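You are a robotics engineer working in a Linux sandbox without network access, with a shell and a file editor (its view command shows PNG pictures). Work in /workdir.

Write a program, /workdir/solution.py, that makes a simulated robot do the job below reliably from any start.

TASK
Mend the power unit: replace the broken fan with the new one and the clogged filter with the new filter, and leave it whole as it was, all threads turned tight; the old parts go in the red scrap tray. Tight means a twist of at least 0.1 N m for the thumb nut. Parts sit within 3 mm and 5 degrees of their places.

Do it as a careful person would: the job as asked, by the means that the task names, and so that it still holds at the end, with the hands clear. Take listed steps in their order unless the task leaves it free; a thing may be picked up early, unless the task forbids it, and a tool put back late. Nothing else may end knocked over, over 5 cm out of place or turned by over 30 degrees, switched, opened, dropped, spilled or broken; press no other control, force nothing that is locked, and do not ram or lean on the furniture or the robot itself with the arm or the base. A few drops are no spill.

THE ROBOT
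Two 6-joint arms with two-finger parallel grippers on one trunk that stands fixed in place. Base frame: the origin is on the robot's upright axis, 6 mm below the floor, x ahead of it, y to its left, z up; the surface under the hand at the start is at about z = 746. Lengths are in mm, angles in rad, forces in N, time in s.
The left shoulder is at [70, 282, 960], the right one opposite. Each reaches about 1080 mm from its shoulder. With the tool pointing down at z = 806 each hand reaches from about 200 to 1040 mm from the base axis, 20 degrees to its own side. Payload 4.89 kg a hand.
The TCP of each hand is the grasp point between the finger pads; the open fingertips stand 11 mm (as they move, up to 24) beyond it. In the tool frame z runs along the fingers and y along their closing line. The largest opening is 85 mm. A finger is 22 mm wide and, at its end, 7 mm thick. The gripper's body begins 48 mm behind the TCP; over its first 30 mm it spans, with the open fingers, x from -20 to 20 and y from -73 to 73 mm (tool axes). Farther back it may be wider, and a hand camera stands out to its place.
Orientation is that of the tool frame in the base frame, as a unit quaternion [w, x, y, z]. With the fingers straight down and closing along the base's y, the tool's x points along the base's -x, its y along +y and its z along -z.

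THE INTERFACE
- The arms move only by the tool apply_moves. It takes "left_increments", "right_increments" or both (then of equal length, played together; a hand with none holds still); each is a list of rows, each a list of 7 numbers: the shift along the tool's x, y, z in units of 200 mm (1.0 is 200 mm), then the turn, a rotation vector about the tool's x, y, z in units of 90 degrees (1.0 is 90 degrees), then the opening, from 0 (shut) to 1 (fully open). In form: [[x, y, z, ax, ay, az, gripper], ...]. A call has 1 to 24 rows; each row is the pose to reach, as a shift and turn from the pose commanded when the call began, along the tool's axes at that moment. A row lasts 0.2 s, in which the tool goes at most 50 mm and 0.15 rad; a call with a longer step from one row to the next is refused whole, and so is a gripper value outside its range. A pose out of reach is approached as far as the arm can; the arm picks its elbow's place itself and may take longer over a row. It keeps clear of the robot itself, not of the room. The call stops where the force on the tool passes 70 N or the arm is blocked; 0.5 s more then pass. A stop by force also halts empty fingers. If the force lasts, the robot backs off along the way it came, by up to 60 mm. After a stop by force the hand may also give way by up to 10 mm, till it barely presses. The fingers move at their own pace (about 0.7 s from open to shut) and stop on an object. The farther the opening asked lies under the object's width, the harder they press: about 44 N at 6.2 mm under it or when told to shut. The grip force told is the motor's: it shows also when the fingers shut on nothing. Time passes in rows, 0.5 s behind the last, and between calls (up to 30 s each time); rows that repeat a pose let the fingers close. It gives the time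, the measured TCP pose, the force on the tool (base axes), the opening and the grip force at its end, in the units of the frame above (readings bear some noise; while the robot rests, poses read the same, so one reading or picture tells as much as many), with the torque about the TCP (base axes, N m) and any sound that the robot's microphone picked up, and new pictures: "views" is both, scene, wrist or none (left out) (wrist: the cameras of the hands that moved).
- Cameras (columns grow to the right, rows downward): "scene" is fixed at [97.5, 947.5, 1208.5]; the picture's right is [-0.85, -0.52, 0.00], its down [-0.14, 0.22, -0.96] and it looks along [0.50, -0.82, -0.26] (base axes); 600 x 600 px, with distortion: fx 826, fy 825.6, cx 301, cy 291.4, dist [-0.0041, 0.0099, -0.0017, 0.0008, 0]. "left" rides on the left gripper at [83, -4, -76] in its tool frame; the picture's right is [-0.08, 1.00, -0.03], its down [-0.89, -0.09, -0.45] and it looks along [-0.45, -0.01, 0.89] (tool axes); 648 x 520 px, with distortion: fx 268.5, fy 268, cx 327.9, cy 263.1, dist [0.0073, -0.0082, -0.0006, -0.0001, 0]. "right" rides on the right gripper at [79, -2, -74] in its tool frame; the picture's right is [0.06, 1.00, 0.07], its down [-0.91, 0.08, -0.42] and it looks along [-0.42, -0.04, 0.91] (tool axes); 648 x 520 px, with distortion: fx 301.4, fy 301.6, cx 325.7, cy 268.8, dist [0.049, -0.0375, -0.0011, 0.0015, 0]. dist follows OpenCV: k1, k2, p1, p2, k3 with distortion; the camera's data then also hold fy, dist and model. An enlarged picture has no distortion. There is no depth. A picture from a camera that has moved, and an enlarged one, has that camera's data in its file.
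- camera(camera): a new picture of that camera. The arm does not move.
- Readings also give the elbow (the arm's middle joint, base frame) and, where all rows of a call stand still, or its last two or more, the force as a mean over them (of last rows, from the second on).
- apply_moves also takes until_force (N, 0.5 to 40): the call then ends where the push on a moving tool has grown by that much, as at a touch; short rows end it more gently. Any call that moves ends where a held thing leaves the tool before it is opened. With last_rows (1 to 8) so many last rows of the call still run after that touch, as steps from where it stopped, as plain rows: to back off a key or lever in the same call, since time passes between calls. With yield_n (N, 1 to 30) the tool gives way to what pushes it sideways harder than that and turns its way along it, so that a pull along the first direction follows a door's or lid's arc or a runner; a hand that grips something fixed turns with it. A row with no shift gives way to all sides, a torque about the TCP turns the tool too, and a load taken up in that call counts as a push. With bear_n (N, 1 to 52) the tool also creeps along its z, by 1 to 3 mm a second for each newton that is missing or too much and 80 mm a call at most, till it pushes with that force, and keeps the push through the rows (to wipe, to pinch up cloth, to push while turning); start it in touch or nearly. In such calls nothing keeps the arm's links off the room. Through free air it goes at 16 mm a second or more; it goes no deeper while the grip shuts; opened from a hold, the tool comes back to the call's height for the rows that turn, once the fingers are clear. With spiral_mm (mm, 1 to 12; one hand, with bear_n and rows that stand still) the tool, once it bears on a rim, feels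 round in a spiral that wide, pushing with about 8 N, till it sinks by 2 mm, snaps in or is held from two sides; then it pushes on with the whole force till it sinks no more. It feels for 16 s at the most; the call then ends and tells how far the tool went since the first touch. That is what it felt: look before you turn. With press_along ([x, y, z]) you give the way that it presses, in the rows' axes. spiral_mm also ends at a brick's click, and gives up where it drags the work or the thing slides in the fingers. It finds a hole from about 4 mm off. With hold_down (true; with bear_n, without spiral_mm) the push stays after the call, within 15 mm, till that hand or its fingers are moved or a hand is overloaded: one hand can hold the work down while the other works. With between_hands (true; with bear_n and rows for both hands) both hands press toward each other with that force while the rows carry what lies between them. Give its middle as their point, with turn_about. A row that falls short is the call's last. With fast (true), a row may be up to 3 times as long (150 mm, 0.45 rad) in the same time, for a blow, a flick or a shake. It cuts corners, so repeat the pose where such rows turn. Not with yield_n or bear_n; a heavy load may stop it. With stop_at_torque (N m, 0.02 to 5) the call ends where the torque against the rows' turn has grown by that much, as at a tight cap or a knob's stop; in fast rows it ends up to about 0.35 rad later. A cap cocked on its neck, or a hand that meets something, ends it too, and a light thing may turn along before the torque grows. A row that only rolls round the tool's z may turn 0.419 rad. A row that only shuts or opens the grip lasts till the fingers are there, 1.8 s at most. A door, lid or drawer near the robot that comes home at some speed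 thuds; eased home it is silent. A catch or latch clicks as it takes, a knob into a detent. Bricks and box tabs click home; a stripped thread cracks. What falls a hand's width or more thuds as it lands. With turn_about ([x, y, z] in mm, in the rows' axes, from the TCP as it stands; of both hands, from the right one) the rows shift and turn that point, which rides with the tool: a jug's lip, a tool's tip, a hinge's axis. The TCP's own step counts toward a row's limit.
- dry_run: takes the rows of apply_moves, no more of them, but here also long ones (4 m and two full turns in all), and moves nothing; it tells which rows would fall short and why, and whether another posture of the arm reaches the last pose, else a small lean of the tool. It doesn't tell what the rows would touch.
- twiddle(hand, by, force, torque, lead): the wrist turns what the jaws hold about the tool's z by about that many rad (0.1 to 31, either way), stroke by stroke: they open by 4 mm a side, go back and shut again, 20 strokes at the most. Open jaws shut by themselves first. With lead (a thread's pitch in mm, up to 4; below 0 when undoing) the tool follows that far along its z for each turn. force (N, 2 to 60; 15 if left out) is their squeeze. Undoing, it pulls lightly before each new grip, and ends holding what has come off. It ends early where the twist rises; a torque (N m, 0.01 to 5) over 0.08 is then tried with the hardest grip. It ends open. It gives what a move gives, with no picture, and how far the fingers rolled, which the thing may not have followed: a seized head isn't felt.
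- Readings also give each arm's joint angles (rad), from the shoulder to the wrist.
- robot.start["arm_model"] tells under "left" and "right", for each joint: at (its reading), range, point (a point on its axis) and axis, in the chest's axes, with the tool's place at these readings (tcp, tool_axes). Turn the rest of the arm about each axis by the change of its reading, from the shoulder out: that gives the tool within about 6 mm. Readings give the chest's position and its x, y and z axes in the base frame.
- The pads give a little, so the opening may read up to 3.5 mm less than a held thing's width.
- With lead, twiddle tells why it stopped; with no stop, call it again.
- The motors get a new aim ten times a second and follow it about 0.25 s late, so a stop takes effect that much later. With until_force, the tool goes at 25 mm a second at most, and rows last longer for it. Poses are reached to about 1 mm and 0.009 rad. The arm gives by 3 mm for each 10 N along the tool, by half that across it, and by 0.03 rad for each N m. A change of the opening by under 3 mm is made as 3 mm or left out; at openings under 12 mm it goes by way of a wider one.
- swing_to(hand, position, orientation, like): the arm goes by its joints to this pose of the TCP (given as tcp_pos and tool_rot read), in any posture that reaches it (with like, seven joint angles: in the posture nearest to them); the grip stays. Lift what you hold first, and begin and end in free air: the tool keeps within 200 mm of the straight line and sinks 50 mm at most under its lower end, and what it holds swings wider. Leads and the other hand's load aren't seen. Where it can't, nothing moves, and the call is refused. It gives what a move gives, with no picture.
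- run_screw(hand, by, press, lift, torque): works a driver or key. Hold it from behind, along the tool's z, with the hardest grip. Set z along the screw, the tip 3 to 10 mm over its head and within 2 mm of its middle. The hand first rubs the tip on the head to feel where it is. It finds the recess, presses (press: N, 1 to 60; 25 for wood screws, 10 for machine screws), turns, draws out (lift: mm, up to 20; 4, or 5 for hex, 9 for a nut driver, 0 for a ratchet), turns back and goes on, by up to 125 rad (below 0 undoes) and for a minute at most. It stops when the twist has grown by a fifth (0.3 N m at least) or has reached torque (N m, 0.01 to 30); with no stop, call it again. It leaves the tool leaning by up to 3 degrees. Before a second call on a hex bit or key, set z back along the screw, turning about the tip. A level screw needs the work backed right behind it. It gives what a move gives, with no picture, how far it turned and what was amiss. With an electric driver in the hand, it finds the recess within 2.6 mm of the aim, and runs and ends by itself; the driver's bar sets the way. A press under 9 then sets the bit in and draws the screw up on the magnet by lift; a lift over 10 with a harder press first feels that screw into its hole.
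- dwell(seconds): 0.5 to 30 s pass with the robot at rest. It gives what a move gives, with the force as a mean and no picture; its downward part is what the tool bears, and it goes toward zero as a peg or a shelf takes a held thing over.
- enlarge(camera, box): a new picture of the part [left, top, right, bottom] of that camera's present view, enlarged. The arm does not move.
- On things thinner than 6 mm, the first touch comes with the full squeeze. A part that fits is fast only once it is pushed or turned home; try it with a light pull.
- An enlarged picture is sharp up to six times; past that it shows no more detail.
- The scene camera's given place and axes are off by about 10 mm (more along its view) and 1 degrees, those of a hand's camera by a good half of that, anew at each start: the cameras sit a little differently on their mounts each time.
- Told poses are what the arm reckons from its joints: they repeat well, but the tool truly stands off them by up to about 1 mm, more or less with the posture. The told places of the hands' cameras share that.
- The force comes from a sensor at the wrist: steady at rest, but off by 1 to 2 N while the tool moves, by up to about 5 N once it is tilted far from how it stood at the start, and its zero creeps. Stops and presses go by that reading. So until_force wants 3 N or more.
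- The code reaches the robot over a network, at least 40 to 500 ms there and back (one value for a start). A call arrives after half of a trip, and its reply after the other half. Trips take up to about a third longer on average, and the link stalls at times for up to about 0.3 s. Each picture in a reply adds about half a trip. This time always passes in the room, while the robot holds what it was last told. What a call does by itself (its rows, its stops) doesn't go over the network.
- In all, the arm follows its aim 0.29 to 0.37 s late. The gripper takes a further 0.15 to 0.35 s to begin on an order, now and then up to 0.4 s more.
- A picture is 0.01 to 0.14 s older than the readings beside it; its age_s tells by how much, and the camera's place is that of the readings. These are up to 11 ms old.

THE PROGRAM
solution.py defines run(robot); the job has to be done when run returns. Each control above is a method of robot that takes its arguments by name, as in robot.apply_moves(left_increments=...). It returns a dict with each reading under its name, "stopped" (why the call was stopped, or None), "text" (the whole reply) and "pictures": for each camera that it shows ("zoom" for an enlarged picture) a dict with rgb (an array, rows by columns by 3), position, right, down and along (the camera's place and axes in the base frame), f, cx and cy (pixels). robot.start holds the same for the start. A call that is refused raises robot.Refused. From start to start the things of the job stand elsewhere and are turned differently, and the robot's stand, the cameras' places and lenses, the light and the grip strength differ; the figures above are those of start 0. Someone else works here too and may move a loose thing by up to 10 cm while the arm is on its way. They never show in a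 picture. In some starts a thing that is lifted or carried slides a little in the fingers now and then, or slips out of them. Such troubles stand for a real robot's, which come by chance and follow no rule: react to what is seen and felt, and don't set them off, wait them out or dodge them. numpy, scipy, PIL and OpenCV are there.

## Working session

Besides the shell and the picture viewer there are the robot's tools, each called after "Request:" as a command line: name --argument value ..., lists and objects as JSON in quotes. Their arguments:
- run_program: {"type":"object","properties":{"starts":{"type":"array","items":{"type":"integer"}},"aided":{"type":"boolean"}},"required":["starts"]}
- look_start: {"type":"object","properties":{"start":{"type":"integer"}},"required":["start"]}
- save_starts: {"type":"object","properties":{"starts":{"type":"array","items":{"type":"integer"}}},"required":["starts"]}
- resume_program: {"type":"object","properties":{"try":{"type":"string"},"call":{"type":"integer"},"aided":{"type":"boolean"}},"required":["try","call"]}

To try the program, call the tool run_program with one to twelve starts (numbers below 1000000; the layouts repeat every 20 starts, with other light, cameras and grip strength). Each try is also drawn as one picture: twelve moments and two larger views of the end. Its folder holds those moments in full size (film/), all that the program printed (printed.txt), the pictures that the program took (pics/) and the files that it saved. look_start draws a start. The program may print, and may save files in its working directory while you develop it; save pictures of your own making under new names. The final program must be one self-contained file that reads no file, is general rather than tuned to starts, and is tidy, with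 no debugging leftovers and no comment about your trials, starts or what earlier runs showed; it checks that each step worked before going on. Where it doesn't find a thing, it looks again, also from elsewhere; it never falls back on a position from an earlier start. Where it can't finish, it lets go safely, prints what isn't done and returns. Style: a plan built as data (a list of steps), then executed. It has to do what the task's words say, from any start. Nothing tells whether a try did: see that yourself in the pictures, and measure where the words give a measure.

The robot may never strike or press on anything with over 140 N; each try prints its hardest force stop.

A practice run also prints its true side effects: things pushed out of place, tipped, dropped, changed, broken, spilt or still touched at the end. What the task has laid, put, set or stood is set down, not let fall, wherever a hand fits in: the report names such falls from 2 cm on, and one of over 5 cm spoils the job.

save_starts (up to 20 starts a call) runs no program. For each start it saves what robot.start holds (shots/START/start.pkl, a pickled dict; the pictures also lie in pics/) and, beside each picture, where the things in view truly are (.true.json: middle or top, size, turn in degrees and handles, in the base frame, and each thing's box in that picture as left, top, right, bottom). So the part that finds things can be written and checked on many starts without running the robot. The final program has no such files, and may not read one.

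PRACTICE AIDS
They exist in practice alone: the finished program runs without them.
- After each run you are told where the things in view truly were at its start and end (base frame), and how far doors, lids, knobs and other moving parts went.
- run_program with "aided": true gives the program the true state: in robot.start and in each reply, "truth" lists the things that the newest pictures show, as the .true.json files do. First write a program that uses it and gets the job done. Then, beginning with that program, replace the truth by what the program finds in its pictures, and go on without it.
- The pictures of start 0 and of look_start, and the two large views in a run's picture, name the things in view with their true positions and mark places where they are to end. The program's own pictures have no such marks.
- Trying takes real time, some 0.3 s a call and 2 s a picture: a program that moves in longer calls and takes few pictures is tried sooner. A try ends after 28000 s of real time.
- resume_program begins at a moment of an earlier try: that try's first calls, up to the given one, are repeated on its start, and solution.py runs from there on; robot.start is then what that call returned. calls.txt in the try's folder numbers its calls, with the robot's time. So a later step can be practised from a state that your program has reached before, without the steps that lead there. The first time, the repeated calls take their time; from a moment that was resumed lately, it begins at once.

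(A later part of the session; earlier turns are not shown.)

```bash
        return [(self.shape, shift(z=place[2] - self.lowest(T)) @ T) for T in poses]


class Bench:
    """Knows where things are, and finds them with the hands' cameras."""

    def __init__(self, robot):
        self.hands = [Hand(robot, "left", 1), Hand(robot, "right", -1)]
        self.hand = None
        self.scale = USUAL_SCALE
        self.unit = None
        self.tray, self.tray_size = None, None
        self.things = {}
        self.room = np.zeros((0, 3))

    # ------------------------------------------------ places

    @property
    def table(self):
        return self.hand.table or ROUGH_TABLE

    @property
    def travel_height(self):
        """The TCP's height at which fingers and load pass over the whole unit."""
        return self.table + (STACK_TOP + NUT_HEIGHT) * self.scale + 45

    def on_unit(self, x=0.0, y=0.0, z=0.0):
        return at_height(self.unit, self.table) @ shift(*(np.array([x, y, z]) * self.scale))

    def unit_middle(self):
        return self.on_unit((CASE[0] + CASE[1]) / 2, 0, CASE_HEIGHT)[:3, 3]

    def placed(self, but=None):
        return [thing for thing in self.things.values()
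                if not thing.lost and thing not in (but, self.hand.load)]

    def is_on_studs(self, thing, places=None):
        local = inverse(self.on_unit()) @ thing.pose
        x, y, z = local[:3, 3] / self.scale
        places = places or (STUDS if thing.is_nut else [(0, 0)])
        square = thing.is_nut or abs(wrapped(yaw_of(local), np.pi / 2)) < 0.08
        return (norm(np.subtract(places, (x, y))).min() < 2.2 and square and tilt_of(local) < 0.2
                and CASE_HEIGHT - 2 < z < STUD_TOP - 1)

    def stack_top(self, but=None):
        plates = [t for t in self.placed(but) if not t.is_nut and self.is_on_studs(t)]
        return CASE_HEIGHT + sum(plate.height for plate in plates) / self.scale

    def is_over_tray(self, point, margin=0.0):
        return self.tray is not None and bool(
            (abs(moved(inverse(self.tray), point)[:2]) < self.tray_size / 2 - margin).all())

    def support(self, thing, point):
        """The height of the surface under a point."""
        x, y, _ = moved(inverse(self.unit), point) / self.scale
        if max(abs(x), abs(y)) < PLATE_WIDTH / 2:
            return self.table + self.stack_top(thing) * self.scale
        if CASE[0] < x < CASE[1] and CASE[2] < y < CASE[3]:
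            return self.table + CASE_HEIGHT * self.scale
        return self.table + TRAY_FLOOR * self.is_over_tray(point)

    def obstacles(self, but):
        x0, x1, y0, y1 = CASE
        parts = [([x0, y0 - 2, 0], [x1, y1, CASE_HEIGHT])]
        parts += [([x - 2, y - 2, 0], [x + 2, y + 2, STUD_TOP]) for x, y in STUDS]
        boxes = [(self.on_unit(), *(np.array(part) * self.scale)) for part in parts]
        boxes += [thing.box() for thing in self.placed(but)]
        boxes.append((shift(z=self.table), np.full(3, -5000.0), np.array([5000.0, 5000.0, 0.0])))
        if self.tray is not None:
            for angle, (a, b) in zip(QUARTERS, 2 * [self.tray_size / 2, self.tray_size[::-1] / 2]):
                boxes.append((self.tray @ turn(z=angle), np.array([a - TRAY_WALL, -b, 0]),
                              np.array([a, b, TRAY_RIM])))
        return boxes

    def free_place(self, but=None):
        """A bare place on the table before the unit, with room for the hand."""
        places, room = self.room[:, :2], self.room[:, 2]
        middle = self.unit_middle()[:2]
        for thing in self.placed(but):
            room = np.minimum(room, norm(places - thing.middle[:2]) - 0.7 * thing.width)
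        room = np.minimum(room, norm(places - middle) - 70)
        if not (room > 40).any():
            raise Trouble("no free place is seen on the table")
        merit = np.minimum(room, 65) - 0.15 * norm(places - (middle - [130, 0]))
        return np.array([*places[np.where(room > 40, merit, -np.inf).argmax()], self.table])

    # ------------------------------------------------ getting about

    def rise(self, height):
        hand = self.hand
        if hand.position[2] < height - 2:
            hand.move(hand.within_reach(at_height(hand.pose, height)), pace=25)

    def travel(self, tool):
        """Takes the hand over everything to a pose, or to above it where it lies lower."""
        height = max(self.travel_height, tool[2, 3])
        self.rise(self.travel_height)
        self.hand.move(self.hand.within_reach(at_height(tool, height)))

    def rest(self, hand):
        self.hand = hand
        resting = shift(480, 480 * hand.side, ROUGH_TABLE + 310) @ DOWN
        if norm(hand.position - resting[:3, 3]) > 20:
            self.travel(resting)

    def use(self, hand):
        """Goes on with this hand, the other one out of its way."""
        if hand is not self.hand:
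            self.rest(self.hands[hand is self.hands[0]])
            self.hand = hand

    def use_nearest(self, point):
        reach = [hand.spare_reach(shift(*point[:2], ROUGH_TABLE + 150) @ DOWN)
                 + 40 * (hand is self.hand) for hand in self.hands]
        self.use(self.hands[int(np.argmax(reach))])

    def look_down(self, point, height=300.0):
        """A wide view from above a point."""
        self.hand.opening = FULL_OPENING
        self.travel(shift(point[0], point[1], self.table + height) @ DOWN)
        return self.hand.look()

    # ------------------------------------------------ the unit, the table and the tray

    def unit_looks(self):
        """The unit's shape with what is on it now."""
        if not self.things:
            return whole_unit_shape().changed(self.scale)
        shape = unit_shape(self.stack_top()).changed(self.scale)
        for nut in self.placed():
            if nut.is_nut and self.is_on_studs(nut):
                place = moved(inverse(self.on_unit()), nut.pose[:3, 3])
                shape.boxes.append(tuple(place + corner for corner in nut.box()[1:]))
        return shape

    def unit_is_at(self, pose):
        riders = [thing for thing in self.placed() if self.is_on_studs(thing)]
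        for thing in riders:
            thing.pose = pose @ inverse(self.unit) @ thing.pose
        self.unit = pose

    def find_unit(self):
        """Looks for the unit's yellow label from one place after another."""
        places = [(640, 90), (800, 30), (480, 120), (640, 280), (700, -130), (820, 200)]
        if self.unit is not None:
            places.insert(0, self.unit_middle()[:2] - [40, 0])
        for place in places:
            self.use_nearest(place)
            shape, label = self.unit_looks(), np.array([48, -22.4, CASE_HEIGHT]) * self.scale
            rises = [0] if self.hand.table else [0, -24, -12, 12, 24]
            view = self.look_down(place)
            for spot in view.patches("yellow", self.table + label[2], 350, 2000)[:4]:
                middle = np.array([*spot.mean(0), self.table + label[2]])
                close = self.hand.zoom(middle, 125)
                ray = (middle - close.eye) / (middle - close.eye)[2]
                guesses = [(shape, level(middle + rise * ray, yaw) @ shift(*-label))
                           for rise in rises for yaw in np.radians(np.arange(0, 360, 3))]
                pose, share, _ = best_fit(close, guesses, 12, 1.2, (20, 20, 20, 0.02, 0.02, 0.1))
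                if share > GOOD_FIT:
                    self.unit_is_at(level([*pose[:2, 3], self.table], yaw_of(pose)))
                    return
        raise Trouble("the power unit isn't seen")

    def track_unit(self):
        """Measures the unit's pose from where the hand is."""
        view, shape = self.hand.zoom(self.unit_middle(), 80), self.unit_looks()
        guesses = [(shape, self.on_unit() @ turn(z=a)) for a in np.radians(np.arange(-12, 13, 1.5))]
        pose, share, _ = best_fit(view, guesses, 20, 0.8, FLAT)
        if share < GOOD_FIT:
            raise Trouble("the power unit isn't where it was")
        self.unit_is_at(level([*pose[:2, 3], self.table], yaw_of(pose)))

    def front_view(self):
        """The tool over the unit, with the camera on the side of the yellow label."""
        yaw = np.clip(wrapped(yaw_of(self.unit) + np.pi / 2), -1.6, 1.6)
        return level([*self.on_unit(10)[:2, 3], self.travel_height], yaw) @ DOWN

    def visit_unit(self):
        self.hand.opening = FULL_OPENING
        self.travel(self.front_view())
        self.track_unit()

    def map_room(self):
        """Notes the bare places of the table before the unit, and how much room each has."""
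        middle = np.array([*(self.unit_middle()[:2] - [110, 0]), self.table])
        view = self.look_down(middle)
        places, image = view.from_above(middle, 300, 2.0)
        image = cv2.GaussianBlur(image, (0, 0), 1.0)
        slope = np.hypot(*(norm(g) for g in np.gradient(image, axis=(0, 1)))) / (image.mean(2) + 30)
        tints = view.tints(image)
        bare = view.sees(places) & (slope < 0.05) & (tints["red"] + tints["black"] < 0.5)
        room = 2.0 * cv2.distanceTransform(bare.astype(np.uint8), cv2.DIST_L2, 5)
        offset = places - self.unit_middle()
        near = (norm(offset[..., :2]) < 220) & (offset[..., 0] < -30) & (room > 30)
        self.room = np.column_stack([places[near][:, :2], room[near]])

    def feel_table(self):
        hand, place = self.hand, self.free_place()
        hand.opening = 15.0
        above = shift(*place) @ DOWN @ shift(z=-tip_depth(hand.opening))
        self.travel(above)
        hand.move(shift(z=40) @ above)
        if not hand.move(shift(z=-35) @ above, pace=3.2, touch=4):
            raise Trouble("the table isn't felt")
        hand.move(shift(z=4) @ hand.pose)
        if not hand.move(shift(z=-9) @ hand.pose, pace=1, touch=4):
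            raise Trouble("the table isn't felt")
        return hand.position[2] - tip_depth(hand.opening)

    def calibrate_camera(self):
        """Feels the table and views the whole unit from several sides, to learn how the camera
        sits. Gives the unit's scale."""
        hand, table, shape, sightings = self.hand, self.feel_table(), self.unit_looks(), []
        hand.opening = FULL_OPENING
        for dx, dy, height, yaw in ((-70, 0, 165, 0), (0, 0, 165, -1.3), (30, -50, 165, 0),
                                    (-20, 0, 280, 0), (30, 50, 165, 0), (0, 0, 165, 1.3)):
            x, y, _ = self.unit_middle()
            self.travel(level([x + dx, y + dy, table + height], yaw) @ DOWN)
            view = hand.zoom(self.unit_middle() + 15 * UP, 90)
            guesses = [(shape, at_height(self.unit, table + rise) @ turn(z=angle))
                       for rise in range(-32, 33, 4) for angle in (-0.03, 0, 0.03)]
            pose, share, _ = best_fit(view, guesses, 35, 0.8, (20, 20, 20, 0.05, 0.05, 0.1))
            if share > GOOD_FIT:
                sightings.append((view, match_edges(view, shape, pose, 0.4)))
        if len(sightings) < 5:
            raise Trouble("the power unit isn't seen from all sides")
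        correction, unit, scale, error = calibrate(sightings, whole_unit_shape(), self.unit,
                                                   self.scale, table)
        if error > 0.5:
            raise Trouble("the views of the power unit don't agree")
        hand.correction, hand.table, self.unit = correction, table, unit
        return scale

    def find_tray(self):
        """Looks for the large red rectangle, at last from right above it."""
        middle = self.unit_middle()[:2]
        places = [middle + way for way in ((-20, 200), (-120, 260), (0, 350), (-20, -200), (-200, 0))]
        if self.tray is not None:
            places.insert(0, self.tray[:2, 3])
        for place in places:
            for _ in range(3):
                self.use_nearest(place)
                view = self.look_down(place + [40, 0], 260)
                spots = view.patches("red", self.table + TRAY_RIM - 3, 9000, 36000)
                if not spots:
                    break
                place, size, angle = cv2.minAreaRect(spots[0].astype(np.float32))
                place, yaw = np.array(place), np.radians(angle) + np.pi / 2 * (size[1] > size[0])
                if norm(place - view.eye[:2]) < 75 and 95 < min(size) and max(size) < 200:
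                    self.tray_is_at(level([*place, self.table], yaw), np.sort(size)[::-1])
                    return
        raise Trouble("the scrap tray isn't seen")

    def tray_is_at(self, pose, size):
        if self.tray is not None and norm(pose[:3, 3] - self.tray[:3, 3]) > 8:
            for thing in self.placed():
                thing.lost = self.is_over_tray(thing.middle)
        self.tray, self.tray_size = pose, size

    def check_tray(self):
        """Makes sure, from where the hand is, that the tray still stands where it was seen."""
        view = self.hand.look()
        inside = grid(*(np.linspace(10 - half, half - 10, 12) for half in self.tray_size / 2), [15])
        places = moved(self.tray, inside).reshape(12, 12, 3)
        seen = view.sees(places, [thing.box() for thing in self.placed()]
                         + self.unit_looks().solids(self.on_unit()))
        if (view.tints(view.colours(places))["red"][seen] < 0.1).sum() > 0.15 * seen.sum():
            raise Trouble("the scrap tray isn't where it was")

    # ------------------------------------------------ loose parts

    def grounded(self, thing, view, pose):
        """Puts a measured pose exactly on the surface that it all but rests on."""
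        middle = moved(pose, [0, 0, thing.height / 2])
        flat = tilt_of(pose) < (0.15 if thing.is_nut else 0.05)
        if flat:
            pose = level(middle, yaw_of(pose)) @ shift(z=-thing.height / 2)
        ray = (middle - view.eye) / (middle - view.eye)[2]
        gap = self.support(thing, middle) - thing.lowest(pose)
        if abs(gap) > norm(middle - view.eye) * (0.04 if thing.is_nut else 0.015):
            return pose
        pose = shift(*(gap * ray)) @ pose
        return refine(view, thing.shape, pose, FLAT, (0.8, 0.5, 0.4))[0] if flat else pose

    def recognise(self, thing, view, guesses, radius):
        pose, share, likeness = best_fit(view, guesses, radius, thing.grain, FREE)
        if share < GOOD_FIT or likeness < 0.15:
            return False
        pose = self.grounded(thing, view, pose)
        if any(other.is_nut == thing.is_nut and norm(other.pose[:3, 3] - pose[:3, 3]) < 6
               for other in self.placed(thing)):
            return False
        thing.pose, thing.lost = pose, False
        return True

    def measure(self, thing):
        """Measures a part's pose from where the hand is."""
        view = self.hand.zoom(thing.middle, thing.width * 0.7 + 12)
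        yaws = [0] if thing.is_nut else np.radians(np.arange(-12, 13, 4))
        if not self.recognise(thing, view, [(thing.shape, thing.pose @ turn(z=a)) for a in yaws], 12):
            thing.lost = True
            raise Trouble(f"the {thing.name} isn't where it was")

    def find(self, thing):
        """Looks for a part, first about where it was last, then all round the unit."""
        middle = self.unit_middle()[:2]
        places = [middle + way for way in ((-50, -170), (40, -60), (30, -280), (-170, -80),
                                           (30, 110), (-150, 130), (-170, -300), (-40, 300))]
        if thing.pose is not None:
            places.insert(0, thing.middle[:2])
        for place in places:
            self.use_nearest(place)
            view = self.look_down(place, 190 if thing.is_nut else 260)
            areas = [([*(view.eye[:2] + [60, 0]), self.table], 170 if thing.is_nut else 280),
                     (self.unit_middle(), 70), (self.on_unit(z=self.stack_top(thing))[:3, 3], 30)]
            hints = [hint for spot, radius in areas for hint in
                     search(view, thing.resting(spot, [0]), radius, 1.5 * thing.grain)]
            tried = []
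            for merit, _, pose in sorted(hints, key=lambda hint: -hint[0]):
                spot = pose[:3, 3]
                if merit < 0.08 or len(tried) == 3:
                    break
                if spot[0] > middle[0] + 220 or any(norm(spot - old) < 20 for old in tried):
                    continue
                tried.append(spot)
                close = self.hand.zoom(spot + thing.height * UP / 2, thing.width * 0.7 + 22)
                if any(self.recognise(thing, close, thing.resting(spot, tilts), 20)
                       for tilts in ([[0], [np.pi / 2]] if thing.is_nut else [[0, 0.22, 0.42]])):
                    return
        raise Trouble(f"the {thing.name} isn't seen")

    def measure_load(self):
        """Measures how the held part sits in the fingers."""
        hand, thing = self.hand, self.hand.load
        view = hand.zoom(thing.middle, thing.width * 0.7 + 6, thing)
        pose, share = refine(view, thing.shape, thing.pose, (2, 2, 0.3, 0.01, 0.01, 0.05))
        if share < 0.85:
            pinch = hand.pose @ shift(z=tip_depth(hand.width) - 3)
            guesses = [(thing.shape, pinch @ shift(z=sag) @ turn(y=swing) @ inverse(pinch) @ thing.pose)
                       for sag in (0, -3, 3, 6, 9) for swing in np.arange(-6, 7) * 0.08]
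            pose, share = max((pose, share), best_fit(view, guesses, 12, thing.grain, FREE)[:2],
                              key=lambda fit: fit[1])
        if share < 0.65:
            raise Trouble(f"the {thing.name} isn't seen in the fingers")
        thing.pose = pose
        hand.take(thing)

EOF
cat > p7_job.py <<'EOF'
# ---------------------------------------------------------------- the work

THREAD_PITCH, NUT_SQUEEZE, NUT_TORQUE = 0.7, 20.0, 0.18


class Repair(Bench):
    """The steps of the repair. Each one starts from what it finds, so it can be run again."""

    def __init__(self, robot):
        super().__init__(robot)
        self.home = None

    # ------------------------------------------------ choosing grips

    def awkwardness(self, hand, tool, opening, obstacles):
        """How ill a pose suits a hand; infinite where it is out of reach or hits something."""
        spare = min(hand.spare_reach(tool), hand.spare_reach(shift(z=45) @ tool))
        if spare < 4 or abs(heading(tool)) > 2.1 or tilt_of(tool @ DOWN) > 0.95:
            return np.inf
        gap = clearance(moved(tool, hand.outline(opening)), obstacles)
        if gap.min() < 0.2:
            return np.inf
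        crowding = ramp(gap[:8].min(), 25, 0)
        return (heading(tool) ** 2 / 2 + 2 * ramp(spare, 60, 0) + 6 * crowding
                + 0.3 * (hand is not self.hand) + ramp(hand.side * tool[1, 3], -50, -300))

    def best_goal(self, hand, thing, in_tool, goals):
        """Of the poses at which a part would be at one of its goals: the handiest, and its cost."""
        obstacles = self.obstacles(thing)
        poses = [goal @ spin for goal in goals for spin in thing.turns()]
        costs = [self.awkwardness(hand, pose @ inverse(in_tool), thing.width + 10, obstacles)
                 for pose in poses]
        return min(costs), poses[int(np.argmin(costs))]

    def clutter(self, view, tool, opening):
        """How much that isn't bare table shows where the fingertips would go."""
        ys = opening / 2 + np.arange(-1, 10, 2)
        tips = moved(tool, grid(np.arange(-12, 13, 3), [*-ys, *ys], [tip_depth(opening)]))
        return view.tints(view.colours(tips.reshape(9, -1, 3)))["black"].mean()

    def choose_grip(self, thing, goals, view=None):
        """The hand, and its pose in the part's frame, that suit both where the part is and goes."""
        obstacles, options = self.obstacles(thing), []
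        for pitch in (0, -0.15, 0.15, -0.3, 0.3):
            for hand, spin in product(self.hands, thing.turns()):
                grip = (spin @ shift(z=thing.margin + 11 * abs(np.sin(pitch))) @ turn(y=pitch)
                        @ DOWN @ shift(z=-tip_depth(thing.width)))
                tool = shift(z=self.table - hand.table) @ thing.pose @ grip
                cost = self.awkwardness(hand, thing.pose @ grip, thing.width + 12, obstacles)
                if cost < np.inf:
                    cost += self.best_goal(hand, thing, inverse(grip), goals)[0] + 25 * abs(pitch)
                    if view:
                        cost += 10 * self.clutter(view, tool, thing.width + 12)
                    options.append((cost, hand, grip))
            if options and min(option[0] for option in options) < 3.5:
                break
        cost, hand, grip = min(options, key=lambda option: option[0], default=(np.inf, None, None))
        if cost == np.inf:
            raise Trouble(f"no hand can get at the {thing.name}")
        return hand, grip

    # ------------------------------------------------ picking up and setting down

    def reach_for(self, thing, goals):
        """Brings the open fingers round a part."""
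        if thing.lost:
            self.find(thing)
        hand, grip = self.choose_grip(thing, goals, thing.surroundings)
        self.use(hand)
        mounted = self.is_on_studs(thing)
        if mounted:
            self.visit_unit()
        hand.opening = min(thing.width + 24, FULL_OPENING)
        planned = thing.pose
        self.travel(planned @ grip @ shift(z=-45))
        hand.move(hand.within_reach(planned @ grip @ shift(z=-45)), pace=25)
        self.measure(thing)
        if thing.is_nut:
            thing.pose = thing.pose @ turn(z=yaw_of(inverse(thing.pose) @ planned))
        tool = thing.pose @ grip
        hand.opening = thing.width + 12
        if hand.move(tool @ shift(z=-thing.height - 4), pace=5, touch=6):
            raise Trouble(f"something is in the way to the {thing.name}")
        hand.settle(tool @ shift(z=-thing.height - 4))
        if hand.move(tool, pace=3, touch=5) and norm(hand.position - tool[:3, 3]) > 1.5:
            raise Trouble(f"something is in the way of the fingers at the {thing.name}")
        hand.settle(tool)
        return mounted

    def fetch(self, thing, goals):
        """Takes a part from wherever it is, off its stud or thread too, and lifts it clear."""
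        mounted, hand = self.reach_for(thing, goals), self.hand
        if mounted and thing.is_nut:
            self.unscrew(thing)
        elif hand.close_on(thing.width):
            hand.take(thing)
        else:
            thing.lost = True
            raise Trouble(f"the fingers missed the {thing.name}")
        thing.surroundings = None
        clear = self.on_unit(z=STUD_TOP)[2, 3] + 5 - thing.pose[2, 3] if mounted else 12
        if hand.move(shift(z=max(clear, 3)) @ hand.pose, pace=4, touch=8):
            raise Trouble(f"the {thing.name} is caught on something")

    def unscrew(self, nut):
        hand = self.hand
        in_tool = inverse(hand.pose) @ nut.pose
        for turn_number in range(8):
            squeeze = NUT_SQUEEZE * (1 if turn_number < 4 else 2)
            hand.twiddle(by=-31, lead=-THREAD_PITCH, force=squeeze)
            if hand.squeeze > 5 and abs(hand.width - nut.width) < 3.6:
                nut.pose = hand.pose @ in_tool
                hand.take(nut)
                return
        nut.lost = True
        raise Trouble(f"the {nut.name} doesn't come off")

    def aim(self, goals):
        """The handiest of the held part's goals."""
        cost, goal = self.best_goal(self.hand, self.hand.load, self.hand.load_in_tool, goals)
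        if cost == np.inf:
            raise Trouble(f"the {self.hand.load.name} can't be put down as it is held")
        return goal

    def tool_for(self, goal, above=0.0):
        return shift(z=above) @ goal @ inverse(self.hand.load_in_tool)

    def back_off(self):
        hand = self.hand
        hand.let_go()
        hand.move(hand.within_reach(hand.pose @ shift(z=-45)), pace=12)

    def set_down(self, goal):
        """Lowers the held part till it touches, lets go, and measures where it lies."""
        hand, thing = self.hand, self.hand.load
        hand.move(self.tool_for(goal, 42), pace=20)
        touched = (hand.move(self.tool_for(goal, 5), pace=5, touch=4)
                   or hand.move(self.tool_for(goal, -6), pace=1.2, touch=3.5))
        if not touched or thing.pose[2, 3] > goal[2, 3] + 9:
            raise Trouble(f"the {thing.name} doesn't come to rest at its place")
        thing.pose = goal
        self.back_off()
        self.measure(thing)

    def table_goals(self, thing):
        return [level(self.free_place(thing), yaw) for yaw in (0, 0.5, 1.0)]

    def tray_goals(self, thing):
        goals = [at_height(self.tray, self.table + TRAY_FLOOR) @ shift(x=side * self.tray_size[0] * 0.215)
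                 for side in (-1, 1)]
        others = [other.middle for other in self.placed(thing)]
        room = [norm((others - goal[:3, 3])[:, :2]).min() for goal in goals]
        return [goal for goal, gap in zip(goals, room) if gap >= min(max(room), 1.45 * thing.width)]

    def put_on_studs(self, seat, depth):
        """Lowers the held part over the studs at `seat` (x, y, z on the unit), by `depth` mm."""
        hand, thing = self.hand, self.hand.load
        for dx, dy in ((0, 0), (0, 0), (0.7, 0), (-0.7, 0), (0, 0.7), (0, -0.7)):
            goal = self.aim([self.on_unit(*seat[:2], STUD_TOP)])
            if norm(hand.position[:2] - goal[:2, 3]) > 25:
                self.travel(self.tool_for(goal))
            hand.move(self.tool_for(goal, 14), pace=12)
            self.track_unit()
            self.measure_load()
            goal = shift(dx, dy, (STUD_TOP - seat[2]) * self.scale) @ self.aim([self.on_unit(*seat)])
            hand.move(self.tool_for(goal, 3), pace=4, touch=4)
            hand.settle(self.tool_for(goal, 2))
            hand.move(self.tool_for(goal, -depth), pace=0.8, touch=3.5)
            if thing.pose[2, 3] < goal[2, 3] - 2.2:
                return
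            hand.move(shift(z=6) @ hand.pose, pace=4)
        raise Trouble(f"the {thing.name} doesn't go over the studs")

    def slide_unit(self, goal):
        """Slides the whole unit along the table, held by its fan."""
        options = []
        for hand, angle, pitch in product(self.hands, QUARTERS, (0, -0.2, 0.2, -0.35, 0.35)):
            grip = (level([0, 0, CASE_HEIGHT * self.scale + 7], angle) @ turn(y=pitch) @ DOWN
                    @ shift(z=-tip_depth(PLATE_WIDTH * self.scale)))
            cost = sum(self.awkwardness(hand, pose @ grip, 75, self.obstacles(None)[:1])
                       for pose in (self.unit, goal))
            options.append((cost + 3 * abs(pitch), hand, grip))
        cost, hand, grip = min(options, key=lambda option: option[0])
        if cost == np.inf:
            raise Trouble("no hand reaches the power unit")
        raise NotImplementedError

    # ------------------------------------------------ the steps

    def survey(self):
        """Finds the unit, calibrates both cameras on it, and finds the tray and the new parts."""
        if not self.things:
            self.find_unit()
            self.map_room()
            scales = []
            for hand in sorted(self.hands, key=lambda hand: hand is not self.hand):
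                self.use(hand)
                scales.append(self.calibrate_camera())
            self.scale = float(np.mean(scales))
            for name, (shape, width, height, margin, seat) in PARTS.items():
                thing = self.things[name] = Thing(name, shape, width, height, margin, self.scale)
                if not name.startswith("new"):
                    thing.pose, thing.lost = self.on_unit(*seat), False
        self.find_tray()
        for thing in self.things.values():
            if thing.lost:
                self.find(thing)

    def lay_aside(self, name):
        thing = self.things[name]
        self.fetch(thing, self.table_goals(thing))
        self.measure_load()
        goal = self.aim(self.table_goals(thing))
        self.travel(self.tool_for(goal))
        self.set_down(goal)

    def scrap(self, name):
        thing = self.things[name]
        self.fetch(thing, self.tray_goals(thing))
        self.measure_load()
        goal = self.aim(self.tray_goals(thing))
        self.travel(self.tool_for(goal))
        self.check_tray()
        self.set_down(goal)

    def mount(self, name):
        thing, seat = self.things[name], PARTS[name].seat
        self.fetch(thing, [self.on_unit(*seat)])
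        self.put_on_studs(seat, 5)
        hand, height = self.hand, self.on_unit(*seat)[2, 3]
        for push in (5, 10, 15):
            hand.move(shift(z=height - thing.pose[2, 3] - 4) @ hand.pose, pace=2, touch=push)
            if thing.pose[2, 3] < height + 1.2:
                break
        else:
            raise Trouble(f"the {name} jams on the studs")
        self.back_off()
        self.measure(thing)
        self.track_unit()
        if not self.is_on_studs(thing) or abs(thing.pose[2, 3] - height) > 1.5:
            raise Trouble(f"the {name} isn't in its seat")

    def screw_on(self, name):
        nut, seat = self.things[name], PARTS[name].seat
        self.fetch(nut, [self.on_unit(*seat)])
        self.put_on_studs(seat, 8)
        hand = self.hand
        for _ in range(7):
            stopped = hand.twiddle(by=31, lead=THREAD_PITCH, force=NUT_SQUEEZE, torque=NUT_TORQUE)
            if stopped:
                break
        nut.pose = self.on_unit(*seat)
        self.back_off()
        self.visit_unit()
        self.measure(nut)
        if "torque" not in stopped:
            raise Trouble(f"the {name} doesn't get tight")

    def withdraw(self):
        for hand in sorted(self.hands, key=lambda hand: hand is not self.hand):
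            self.rest(hand)

    def recover(self):
        """Frees the hand after a trouble, and looks anew where the unit and the tray are."""
        hand = self.hand
        if hand.load:
            self.rise(self.travel_height)
            goal = self.aim(self.table_goals(hand.load))
            self.travel(self.tool_for(goal))
            self.set_down(goal)
        elif hand.position[2] < self.travel_height - 5:
            self.back_off()
        if self.things:
            self.find_unit()
            self.visit_unit()
            self.map_room()
            self.find_tray()


Part = namedtuple("Part", "shape width height margin seat")
FAN_SEAT, FILTER_SEAT = (0, 0, CASE_HEIGHT), (0, 0, CASE_HEIGHT + FAN_HEIGHT)
PARTS = {
    "broken fan": Part(fan_shape("brown", "black", "brown"), PLATE_WIDTH, FAN_HEIGHT, 4.0, FAN_SEAT),
    "clogged filter": Part(filter_shape("brown"), PLATE_WIDTH, PLATE_HEIGHT, 1.4, FILTER_SEAT),
    "fan guard": Part(guard_shape(), PLATE_WIDTH, PLATE_HEIGHT, 1.4, (0, 0, STACK_TOP - PLATE_HEIGHT)),
    "near thumb nut": Part(nut_shape(), NUT_WIDTH, NUT_HEIGHT, 2.5, (*STUDS[0], STACK_TOP)),
    "far thumb nut": Part(nut_shape(), NUT_WIDTH, NUT_HEIGHT, 2.5, (*STUDS[1], STACK_TOP)),
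    "new fan": Part(fan_shape("black", "blue", "white"), PLATE_WIDTH, FAN_HEIGHT, 4.0, FAN_SEAT),
    "new filter": Part(filter_shape("white"), PLATE_WIDTH, PLATE_HEIGHT, 1.4, FILTER_SEAT),
}

PLAN = [
    ("look over the bench", Repair.survey),
    ("take off the near thumb nut", Repair.lay_aside, "near thumb nut"),
    ("take off the far thumb nut", Repair.lay_aside, "far thumb nut"),
    ("take off the fan guard", Repair.lay_aside, "fan guard"),
    ("put the clogged filter in the scrap tray", Repair.scrap, "clogged filter"),
    ("put the broken fan in the scrap tray", Repair.scrap, "broken fan"),
    ("fit the new fan", Repair.mount, "new fan"),
    ("fit the new filter", Repair.mount, "new filter"),
    ("fit the fan guard", Repair.mount, "fan guard"),
    ("screw on the far thumb nut", Repair.screw_on, "far thumb nut"),
    ("screw on the near thumb nut", Repair.screw_on, "near thumb nut"),
    ("take the hands clear", Repair.withdraw),
]
TRIES = 4


def run(robot):
    job = Repair(robot)
    for number, (title, action, *arguments) in enumerate(PLAN):
        for attempt in range(TRIES):
            try:
                if attempt:
                    job.recover()
                action(job, *arguments)
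                break
            except (Trouble, robot.Refused) as trouble:
                print(f"{title}: {trouble}")
        else:
            print("Not done:", "; ".join(step[0] for step in PLAN[number:]))
            return
    print("The power unit is mended.")
EOF
python3 - <<'EOF'
open('p1_geometry.py','a').write('''
def clearance(points, boxes):
    """Each point's distance from the nearest box; below zero inside one."""
    gaps = []
    for T, low, high in boxes:
        local = moved(inverse(T), points)
        outside = np.maximum(low - local, local - high)
        gaps.append(norm(np.maximum(outside, 0)) + np.minimum(outside.max(1), 0))
    return np.min(gaps, 0)

''')
open('p3_vision.py','a').write('''    def patches(self, tint, height, smallest, largest):
        """The patches of a colour with an area (mm2) in this range, each as its places (x, y)
        at a height, the nearest one first."""
        step = 1.5
        places, image = self.from_above(np.array([self.eye[0] + 80, self.eye[1], height]), 330, step)
        mask = ((self.tints(image)[tint] > 0.4) & self.sees(places)).astype(np.uint8)
        mask = cv2.morphologyEx(mask, cv2.MORPH_CLOSE, np.ones((3, 3), np.uint8))
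        outlines = cv2.findContours(mask, cv2.RETR_EXTERNAL, cv2.CHAIN_APPROX_NONE)[0]
        found = [places[cv2.drawContours(0 * mask, [outline], 0, 1, -1) > 0][:, :2] for outline in outlines
                 if smallest < cv2.contourArea(outline) * step ** 2 < largest]
        return sorted(found, key=lambda patch: norm(patch.mean(0) - self.eye[:2]))

''')
s=open('head.py').read().replace("from collections import namedtuple\n","from collections import namedtuple\nfrom itertools import product\n"); open('head.py','w').write(s)
s=open('p6_bench.py').read().replace("self.pose, self.lost = None, True\n","self.pose, self.lost, self.surroundings = None, True, None\n").replace('''[[0, 0.22, 0.42]])):
                    return''','''[[0, 0.22, 0.42]])):
                    thing.surroundings = close
                    return'''); open('p6_bench.py','w').write(s)
EOF
cat > x_log.py <<'EOF'

# ======== dev logging (not in the final program)
import pickle, traceback, sys, time as _time
_log=open('log.txt','w'); _fits=[]; _S={'n':0,'clock':0,'truth':[]}
np.set_printoptions(precision=1,suppress=True,linewidth=200)
def L(*a): print(*a,file=_log,flush=True)
def _who(k=2):
    out=[];f=sys._getframe(k)
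    while f:
        n=f.f_code.co_name
        if f.f_globals is globals() and n not in ('run','_run','play','<genexpr>','<listcomp>','call','w','attempt'): out.append(n)
        f=f.f_back
    return '<'.join(out[:3])
def _ps(T): return '%s y%.1f t%.1f'%(T[:3,3],np.degrees(yaw_of(T)),np.degrees(tilt_of(T)))
class _R:
    def __init__(s,r): s._r=r; s.start=r.start; s.Refused=r.Refused
    def __getattr__(s,n):
        def call(**kw):
            d=getattr(s._r,n)(**kw); _S['n']+=1
            if d.get('truth'): _S['truth']=d['truth']
            if 'clock' in d and n not in ('camera','enlarge'):
                h=kw.get('hand') or ('left' if 'left_increments' in kw else 'right')
                w,x,y,z=d[h+'_tool_rot']; T=shift(*d[h+'_tcp_pos']); T[:3,:3]=Rotation.from_quat([x,y,z,w]).as_matrix()
                ex=' | '.join(l for l in d['text'].split('\n') if not l.startswith(('left','right','chest','clock'))).replace("the force on the tool changed by as much as was asked","TOUCH").replace("; the commanded pose now lies on the row's line, as far along as the tool got","")
                L('#%d t%.0f %s %s'%(_S['n'],d['clock'],h[0],_who()),_ps(T@DOWN),'F',np.array(d[h+'_contact_force']),'w',d[h+'_grip_width'],d[h+'_grip_force'],ex)
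            return d
        return call
def _wrap(owner,name,after):
    f=getattr(owner,name) if owner else globals()[name]
    def w(*a,**k):
        r=f(*a,**k); after(r,*a,**k); return r
    if owner: setattr(owner,name,w)
    else: globals()[name]=w
def _keep(tag,view,shape,pose,share):
    im=view.rgb.astype(np.uint8).copy(); m=match_edges(view,shape,pose,.4)
    for uv,ok,o in zip(view.project(moved(pose,shape.edges[m.index,:3])),m.found,m.offsets):
        cv2.circle(im,(int(uv[0]*4),int(uv[1]*4)),7,(0,255,0) if ok and abs(o)<max(.25,view.pixel_size(pose[:3,3])) else (255,0,255),-1,cv2.LINE_AA,2)
    cv2.putText(im,'%d %s %.2f'%(_S['n'],tag,share),(5,510),0,.7,(255,255,0),2)
    cv2.imwrite('fit_%04d.jpg'%_S['n'],im[...,::-1],[1,80])
    d=dict(view.__dict__); d['rgb']=cv2.imencode('.png',view.rgb.astype(np.uint8))[1]
    _fits.append(dict(n=_S['n'],tag=tag,view=d,shape=dict(shape.__dict__),pose=pose,share=share))
def _bf(r,view,guesses,*a,**k):
    L('   FIT #%d'%_S['n'],_who(3),_ps(r[0]),'share %.2f like %.2f'%r[1:3]); _keep(_who(3),view,guesses[0][0],r[0],r[1])
_wrap(None,'best_fit',_bf)
_wrap(None,'calibrate',lambda r,*a:L('   CAL',r[0][:3,3],np.degrees(rotvec(r[0])),_ps(r[1]),'k %.4f err %.3f'%r[2:]))
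def _tr(t): return [(x['centre'],x['yaw'],x['tilt']) for x in _S['truth'] if 'tilt' in x and x['name'] in t.name]
_wrap(Hand,'zoom',lambda r,*a,**k:_S.update(view=r))
def _ml(r,s,*a,**k):
    t=s.hand.load; q=refine(_S['view'],t.shape,t.pose,[1e-4]*6,(.4,))[1]
    L('   LOAD #%d'%_S['n'],t.name,'in tool',np.round(s.hand.load_in_tool[:3,3],2).tolist(),'axis',np.degrees(s.hand.load_in_tool[:2,2]),'share %.2f'%q,'mid',t.middle,_tr(t)); _keep('load',_S['view'],t.shape,t.pose,q)
_wrap(Bench,'measure_load',_ml)
_wrap(Bench,'recognise',lambda r,s,t,*a,**k:L('   SEEN' if r else '   NOT SEEN',t.name,*((t.middle,_ps(t.pose)) if r else ()),_tr(t)))
_wrap(Bench,'tray_is_at',lambda r,s,p,z:L('   TRAY',_ps(p),z))
_print=print
def print(*a,**k):
    _print(*a,**k)
    if 'file' not in k: L('!!!',*a)
def _step(title,f):
    def w(*a): L('=== STEP',title); return f(*a)
    return w
PLAN=[(t,_step(t,f),*a) for t,f,*a in PLAN]
_run=run
def run(robot):
    try: _run(_R(robot))
    except Exception: L(traceback.format_exc()); _print('CRASH',traceback.format_exc()[-400:])
    pickle.dump(_fits,open('fits.pkl','wb'))
EOF
cat > build.sh <<'EOF'
#!/bin/bash
# build.sh [extra files]: concatenates the parts into ../solution.py
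cd /workdir/dev
python3 - "$@" <<'PY'
import glob,sys
parts=[open(f).read().strip('\n') for f in ['head.py']+sorted(glob.glob('p[0-9]*.py'))+sys.argv[1:]]
open('../solution.py','w').write('\n\n\n'.join(parts)+'\n')
PY
cd /tmp && python3 -c "exec(open('/workdir/solution.py').read())" && wc -l /workdir/solution.py; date
EOF
chmod +x build.sh; ./build.sh x_log.py
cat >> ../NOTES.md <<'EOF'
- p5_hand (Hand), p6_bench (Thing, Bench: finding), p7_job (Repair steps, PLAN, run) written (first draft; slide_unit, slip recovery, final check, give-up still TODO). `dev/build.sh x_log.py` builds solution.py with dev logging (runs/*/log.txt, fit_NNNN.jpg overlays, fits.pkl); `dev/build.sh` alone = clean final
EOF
```

```text
1440 /workdir/solution.py
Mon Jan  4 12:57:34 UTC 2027
```

Request:
run_program --starts '[121,127,126]' --aided true

```text
start 121: the program ran to its end; ended at 563 s after 123 calls; force stops 0; side effects: unit nut is still touched; picture: runs/007_start121/film.png
truly, at the start (base frame, mm): new fan middle [680.0, -201.0, 741.0], turned 22.0 degrees; new filter middle [574.0, -182.0, 735.0], turned -107.0 degrees; fan guard middle [601.0, 16.0, 817.0], turned -85.0 degrees; thumb nut middle [580.0, 33.0, 828.0], turned -85.0 degrees; thumb nut middle [621.0, -1.0, 829.0], turned -136.0 degrees; broken fan middle [601.0, 16.0, 796.0], turned -85.0 degrees; clogged filter middle [601.0, 16.0, 809.0], turned -85.0 degrees; red scrap tray top [598.0, 180.0, 735.0], turned 46.0 degrees; red scrap tray middle [598.0, 180.0, 744.0], turned -134.0 degrees; vented power unit middle [602.0, -6.0, 780.0], turned -85.0 degrees; filter rest middle [546.0, -228.0, 737.0], turned -93.0 degrees; leaflet middle [834.0, 71.0, 856.0], turned -105.0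 degrees; blue plug middle [749.0, 351.0, 736.0], turned -78.0 degrees; blue data lead middle [701.0, 428.0, 734.0]
truly, at the end (base frame, mm): new fan middle [680.0, -201.0, 741.0], turned 22.0 degrees; new filter middle [574.0, -182.0, 735.0], turned -107.0 degrees; fan guard middle [601.0, 17.0, 817.0], turned -85.0 degrees; thumb nut middle [462.0, -4.0, 738.0], turned 85.0 degrees; thumb nut middle [476.0, -76.0, 739.0], turned -156.0 degrees; broken fan middle [601.0, 17.0, 796.0], turned -85.0 degrees; clogged filter middle [601.0, 17.0, 809.0], turned -85.0 degrees; red scrap tray top [598.0, 180.0, 735.0], turned 46.0 degrees; vented power unit middle [602.0, -6.0, 780.0], turned -85.0 degrees; filter rest middle [546.0, -228.0, 737.0], turned -93.0 degrees; red scrap tray middle [598.0, 180.0, 744.0], turned -134.0 degrees; leaflet middle [834.0, 71.0, 856.0], turned -105.0 degrees; blue data lead middle [701.0, 428.0, 734.0]; blue plug middle [749.0, 351.0, 736.0], turned -78.0 degrees
take off the far thumb nut: the far thumb nut doesn't come to rest at its place
take off the far thumb nut: the far thumb nut doesn't come to rest at its place
take off the far thumb nut: the far thumb nut doesn't come to rest at its place
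take off the far thumb nut: the far thumb nut doesn't come to rest at its place
Not done: take off the far thumb nut; take off the fan guard; put the clogged filter in the scrap tray; put the broken fan in the scrap tray; fit the new fan; fit the new filter; fit the fan guard; screw on the far thumb nut; screw on the near thumb nut; take the hands clear

start 127: the program ran to its end; ended at 765 s after 277 calls; force stops 0; side effects: none; picture: runs/007_start127/film.png
truly, at the start (base frame, mm): new fan middle [450.0, 112.0, 747.0], turned -17.0 degrees; new filter middle [499.0, 6.0, 751.0], turned -62.0 degrees; fan guard middle [575.0, 220.0, 823.0], turned -63.0 degrees; thumb nut middle [550.0, 228.0, 834.0], turned -63.0 degrees; thumb nut middle [600.0, 212.0, 835.0], turned 179.0 degrees; broken fan middle [575.0, 220.0, 803.0], turned -63.0 degrees; clogged filter middle [575.0, 220.0, 816.0], turned -63.0 degrees; red scrap tray top [578.0, 392.0, 742.0], turned 105.0 degrees; red scrap tray middle [578.0, 392.0, 751.0], turned -75.0 degrees; filter rest middle [487.0, 31.0, 743.0], turned -19.0 degrees; vented power unit middle [585.0, 199.0, 787.0], turned -63.0 degrees; blue data lead middle [527.0, 657.0, 740.0]; blue plug middle [558.0, 731.0, 742.0], turned -33.0 degrees; leaflet middle [818.0, 235.0, 869.0], turned -86.0 degrees; blue plug middle [604.0, 728.0, 742.0], turned -44.0 degrees
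truly, at the end (base frame, mm): new fan middle [450.0, 112.0, 747.0], turned -17.0 degrees; new filter middle [499.0, 6.0, 751.0], turned -62.0 degrees; fan guard middle [455.0, 298.0, 741.0], turned -90.0 degrees; thumb nut middle [442.0, 224.0, 745.0], turned -67.0 degrees; thumb nut middle [373.0, 192.0, 745.0], turned 3.0 degrees; broken fan middle [575.0, 220.0, 803.0], turned -62.0 degrees; clogged filter middle [586.0, 361.0, 746.0], turned -165.0 degrees; red scrap tray top [578.0, 392.0, 742.0], turned 105.0 degrees; red scrap tray middle [578.0, 392.0, 751.0], turned -75.0 degrees; vented power unit middle [584.0, 199.0, 787.0], turned -62.0 degrees; leaflet middle [818.0, 235.0, 869.0], turned -86.0 degrees; filter rest middle [487.0, 31.0, 743.0], turned -19.0 degrees
put the clogged filter in the scrap tray: the scrap tray isn't where it was
put the clogged filter in the scrap tray: the scrap tray isn't where it was
put the clogged filter in the scrap tray: the scrap tray isn't where it was
put the clogged filter in the scrap tray: the clogged filter isn't where it was
Not done: put the clogged filter in the scrap tray; put the broken fan in the scrap tray; fit the new fan; fit the new filter; fit the fan guard; screw on the far thumb nut; screw on the near thumb nut; take the hands clear

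start 126: the program ran to its end; ended at 690 s after 251 calls; force stops 0; side effects: none; picture: runs/007_start126/film.png
truly, at the start (base frame, mm): new fan middle [605.0, 77.0, 740.0], turned -173.0 degrees; new filter middle [574.0, -131.0, 741.0], turned -99.0 degrees; fan guard middle [501.0, 47.0, 815.0], turned -98.0 degrees; thumb nut middle [486.0, 68.0, 826.0], turned -98.0 degrees; thumb nut middle [517.0, 26.0, 827.0], turned 62.0 degrees; broken fan middle [501.0, 47.0, 795.0], turned -98.0 degrees; clogged filter middle [501.0, 47.0, 808.0], turned -98.0 degrees; red scrap tray top [524.0, 225.0, 735.0], turned 85.0 degrees; red scrap tray middle [524.0, 225.0, 744.0], turned -95.0 degrees; blue data lead middle [586.0, 435.0, 734.0]; filter rest middle [527.0, -134.0, 737.0], turned -131.0 degrees; blue plug middle [695.0, 443.0, 736.0], turned -50.0 degrees; leaflet middle [812.0, 10.0, 862.0], turned -77.0 degrees; vented power unit middle [497.0, 26.0, 779.0], turned -98.0 degrees; blue plug middle [610.0, 550.0, 736.0], turned -37.0 degrees; green plug middle [609.0, 601.0, 736.0], turned -61.0 degrees
truly, at the end (base frame, mm): new fan middle [605.0, 77.0, 740.0], turned -173.0 degrees; new filter middle [574.0, -131.0, 741.0], turned -99.0 degrees; fan guard middle [377.0, -50.0, 735.0], turned -90.0 degrees; thumb nut middle [358.0, 24.0, 738.0], turned 89.0 degrees; thumb nut middle [374.0, 96.0, 738.0], turned 67.0 degrees; broken fan middle [526.0, 257.0, 744.0], turned -5.0 degrees; clogged filter middle [520.0, 190.0, 739.0], turned -4.0 degrees; red scrap tray top [524.0, 225.0, 735.0], turned 85.0 degrees; red scrap tray middle [524.0, 225.0, 744.0], turned -95.0 degrees; blue data lead middle [586.0, 435.0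, 734.0]; vented power unit middle [498.0, 25.0, 779.0], turned -98.0 degrees; blue plug middle [695.0, 443.0, 736.0], turned -50.0 degrees; blue plug middle [610.0, 550.0, 736.0], turned -37.0 degrees; green plug middle [609.0, 601.0, 736.0], turned -61.0 degrees; leaflet middle [812.0, 10.0, 862.0], turned -77.0 degrees; filter rest middle [527.0, -134.0, 737.0], turned -131.0 degrees
put the broken fan in the scrap tray: the broken fan isn't where it was
put the broken fan in the scrap tray: the broken fan isn't where it was
put the broken fan in the scrap tray: the broken fan isn't where it was
put the broken fan in the scrap tray: the broken fan isn't where it was
Not done: put the broken fan in the scrap tray; fit the new fan; fit the new filter; fit the fan guard; screw on the far thumb nut; screw on the near thumb nut; take the hands clear
```

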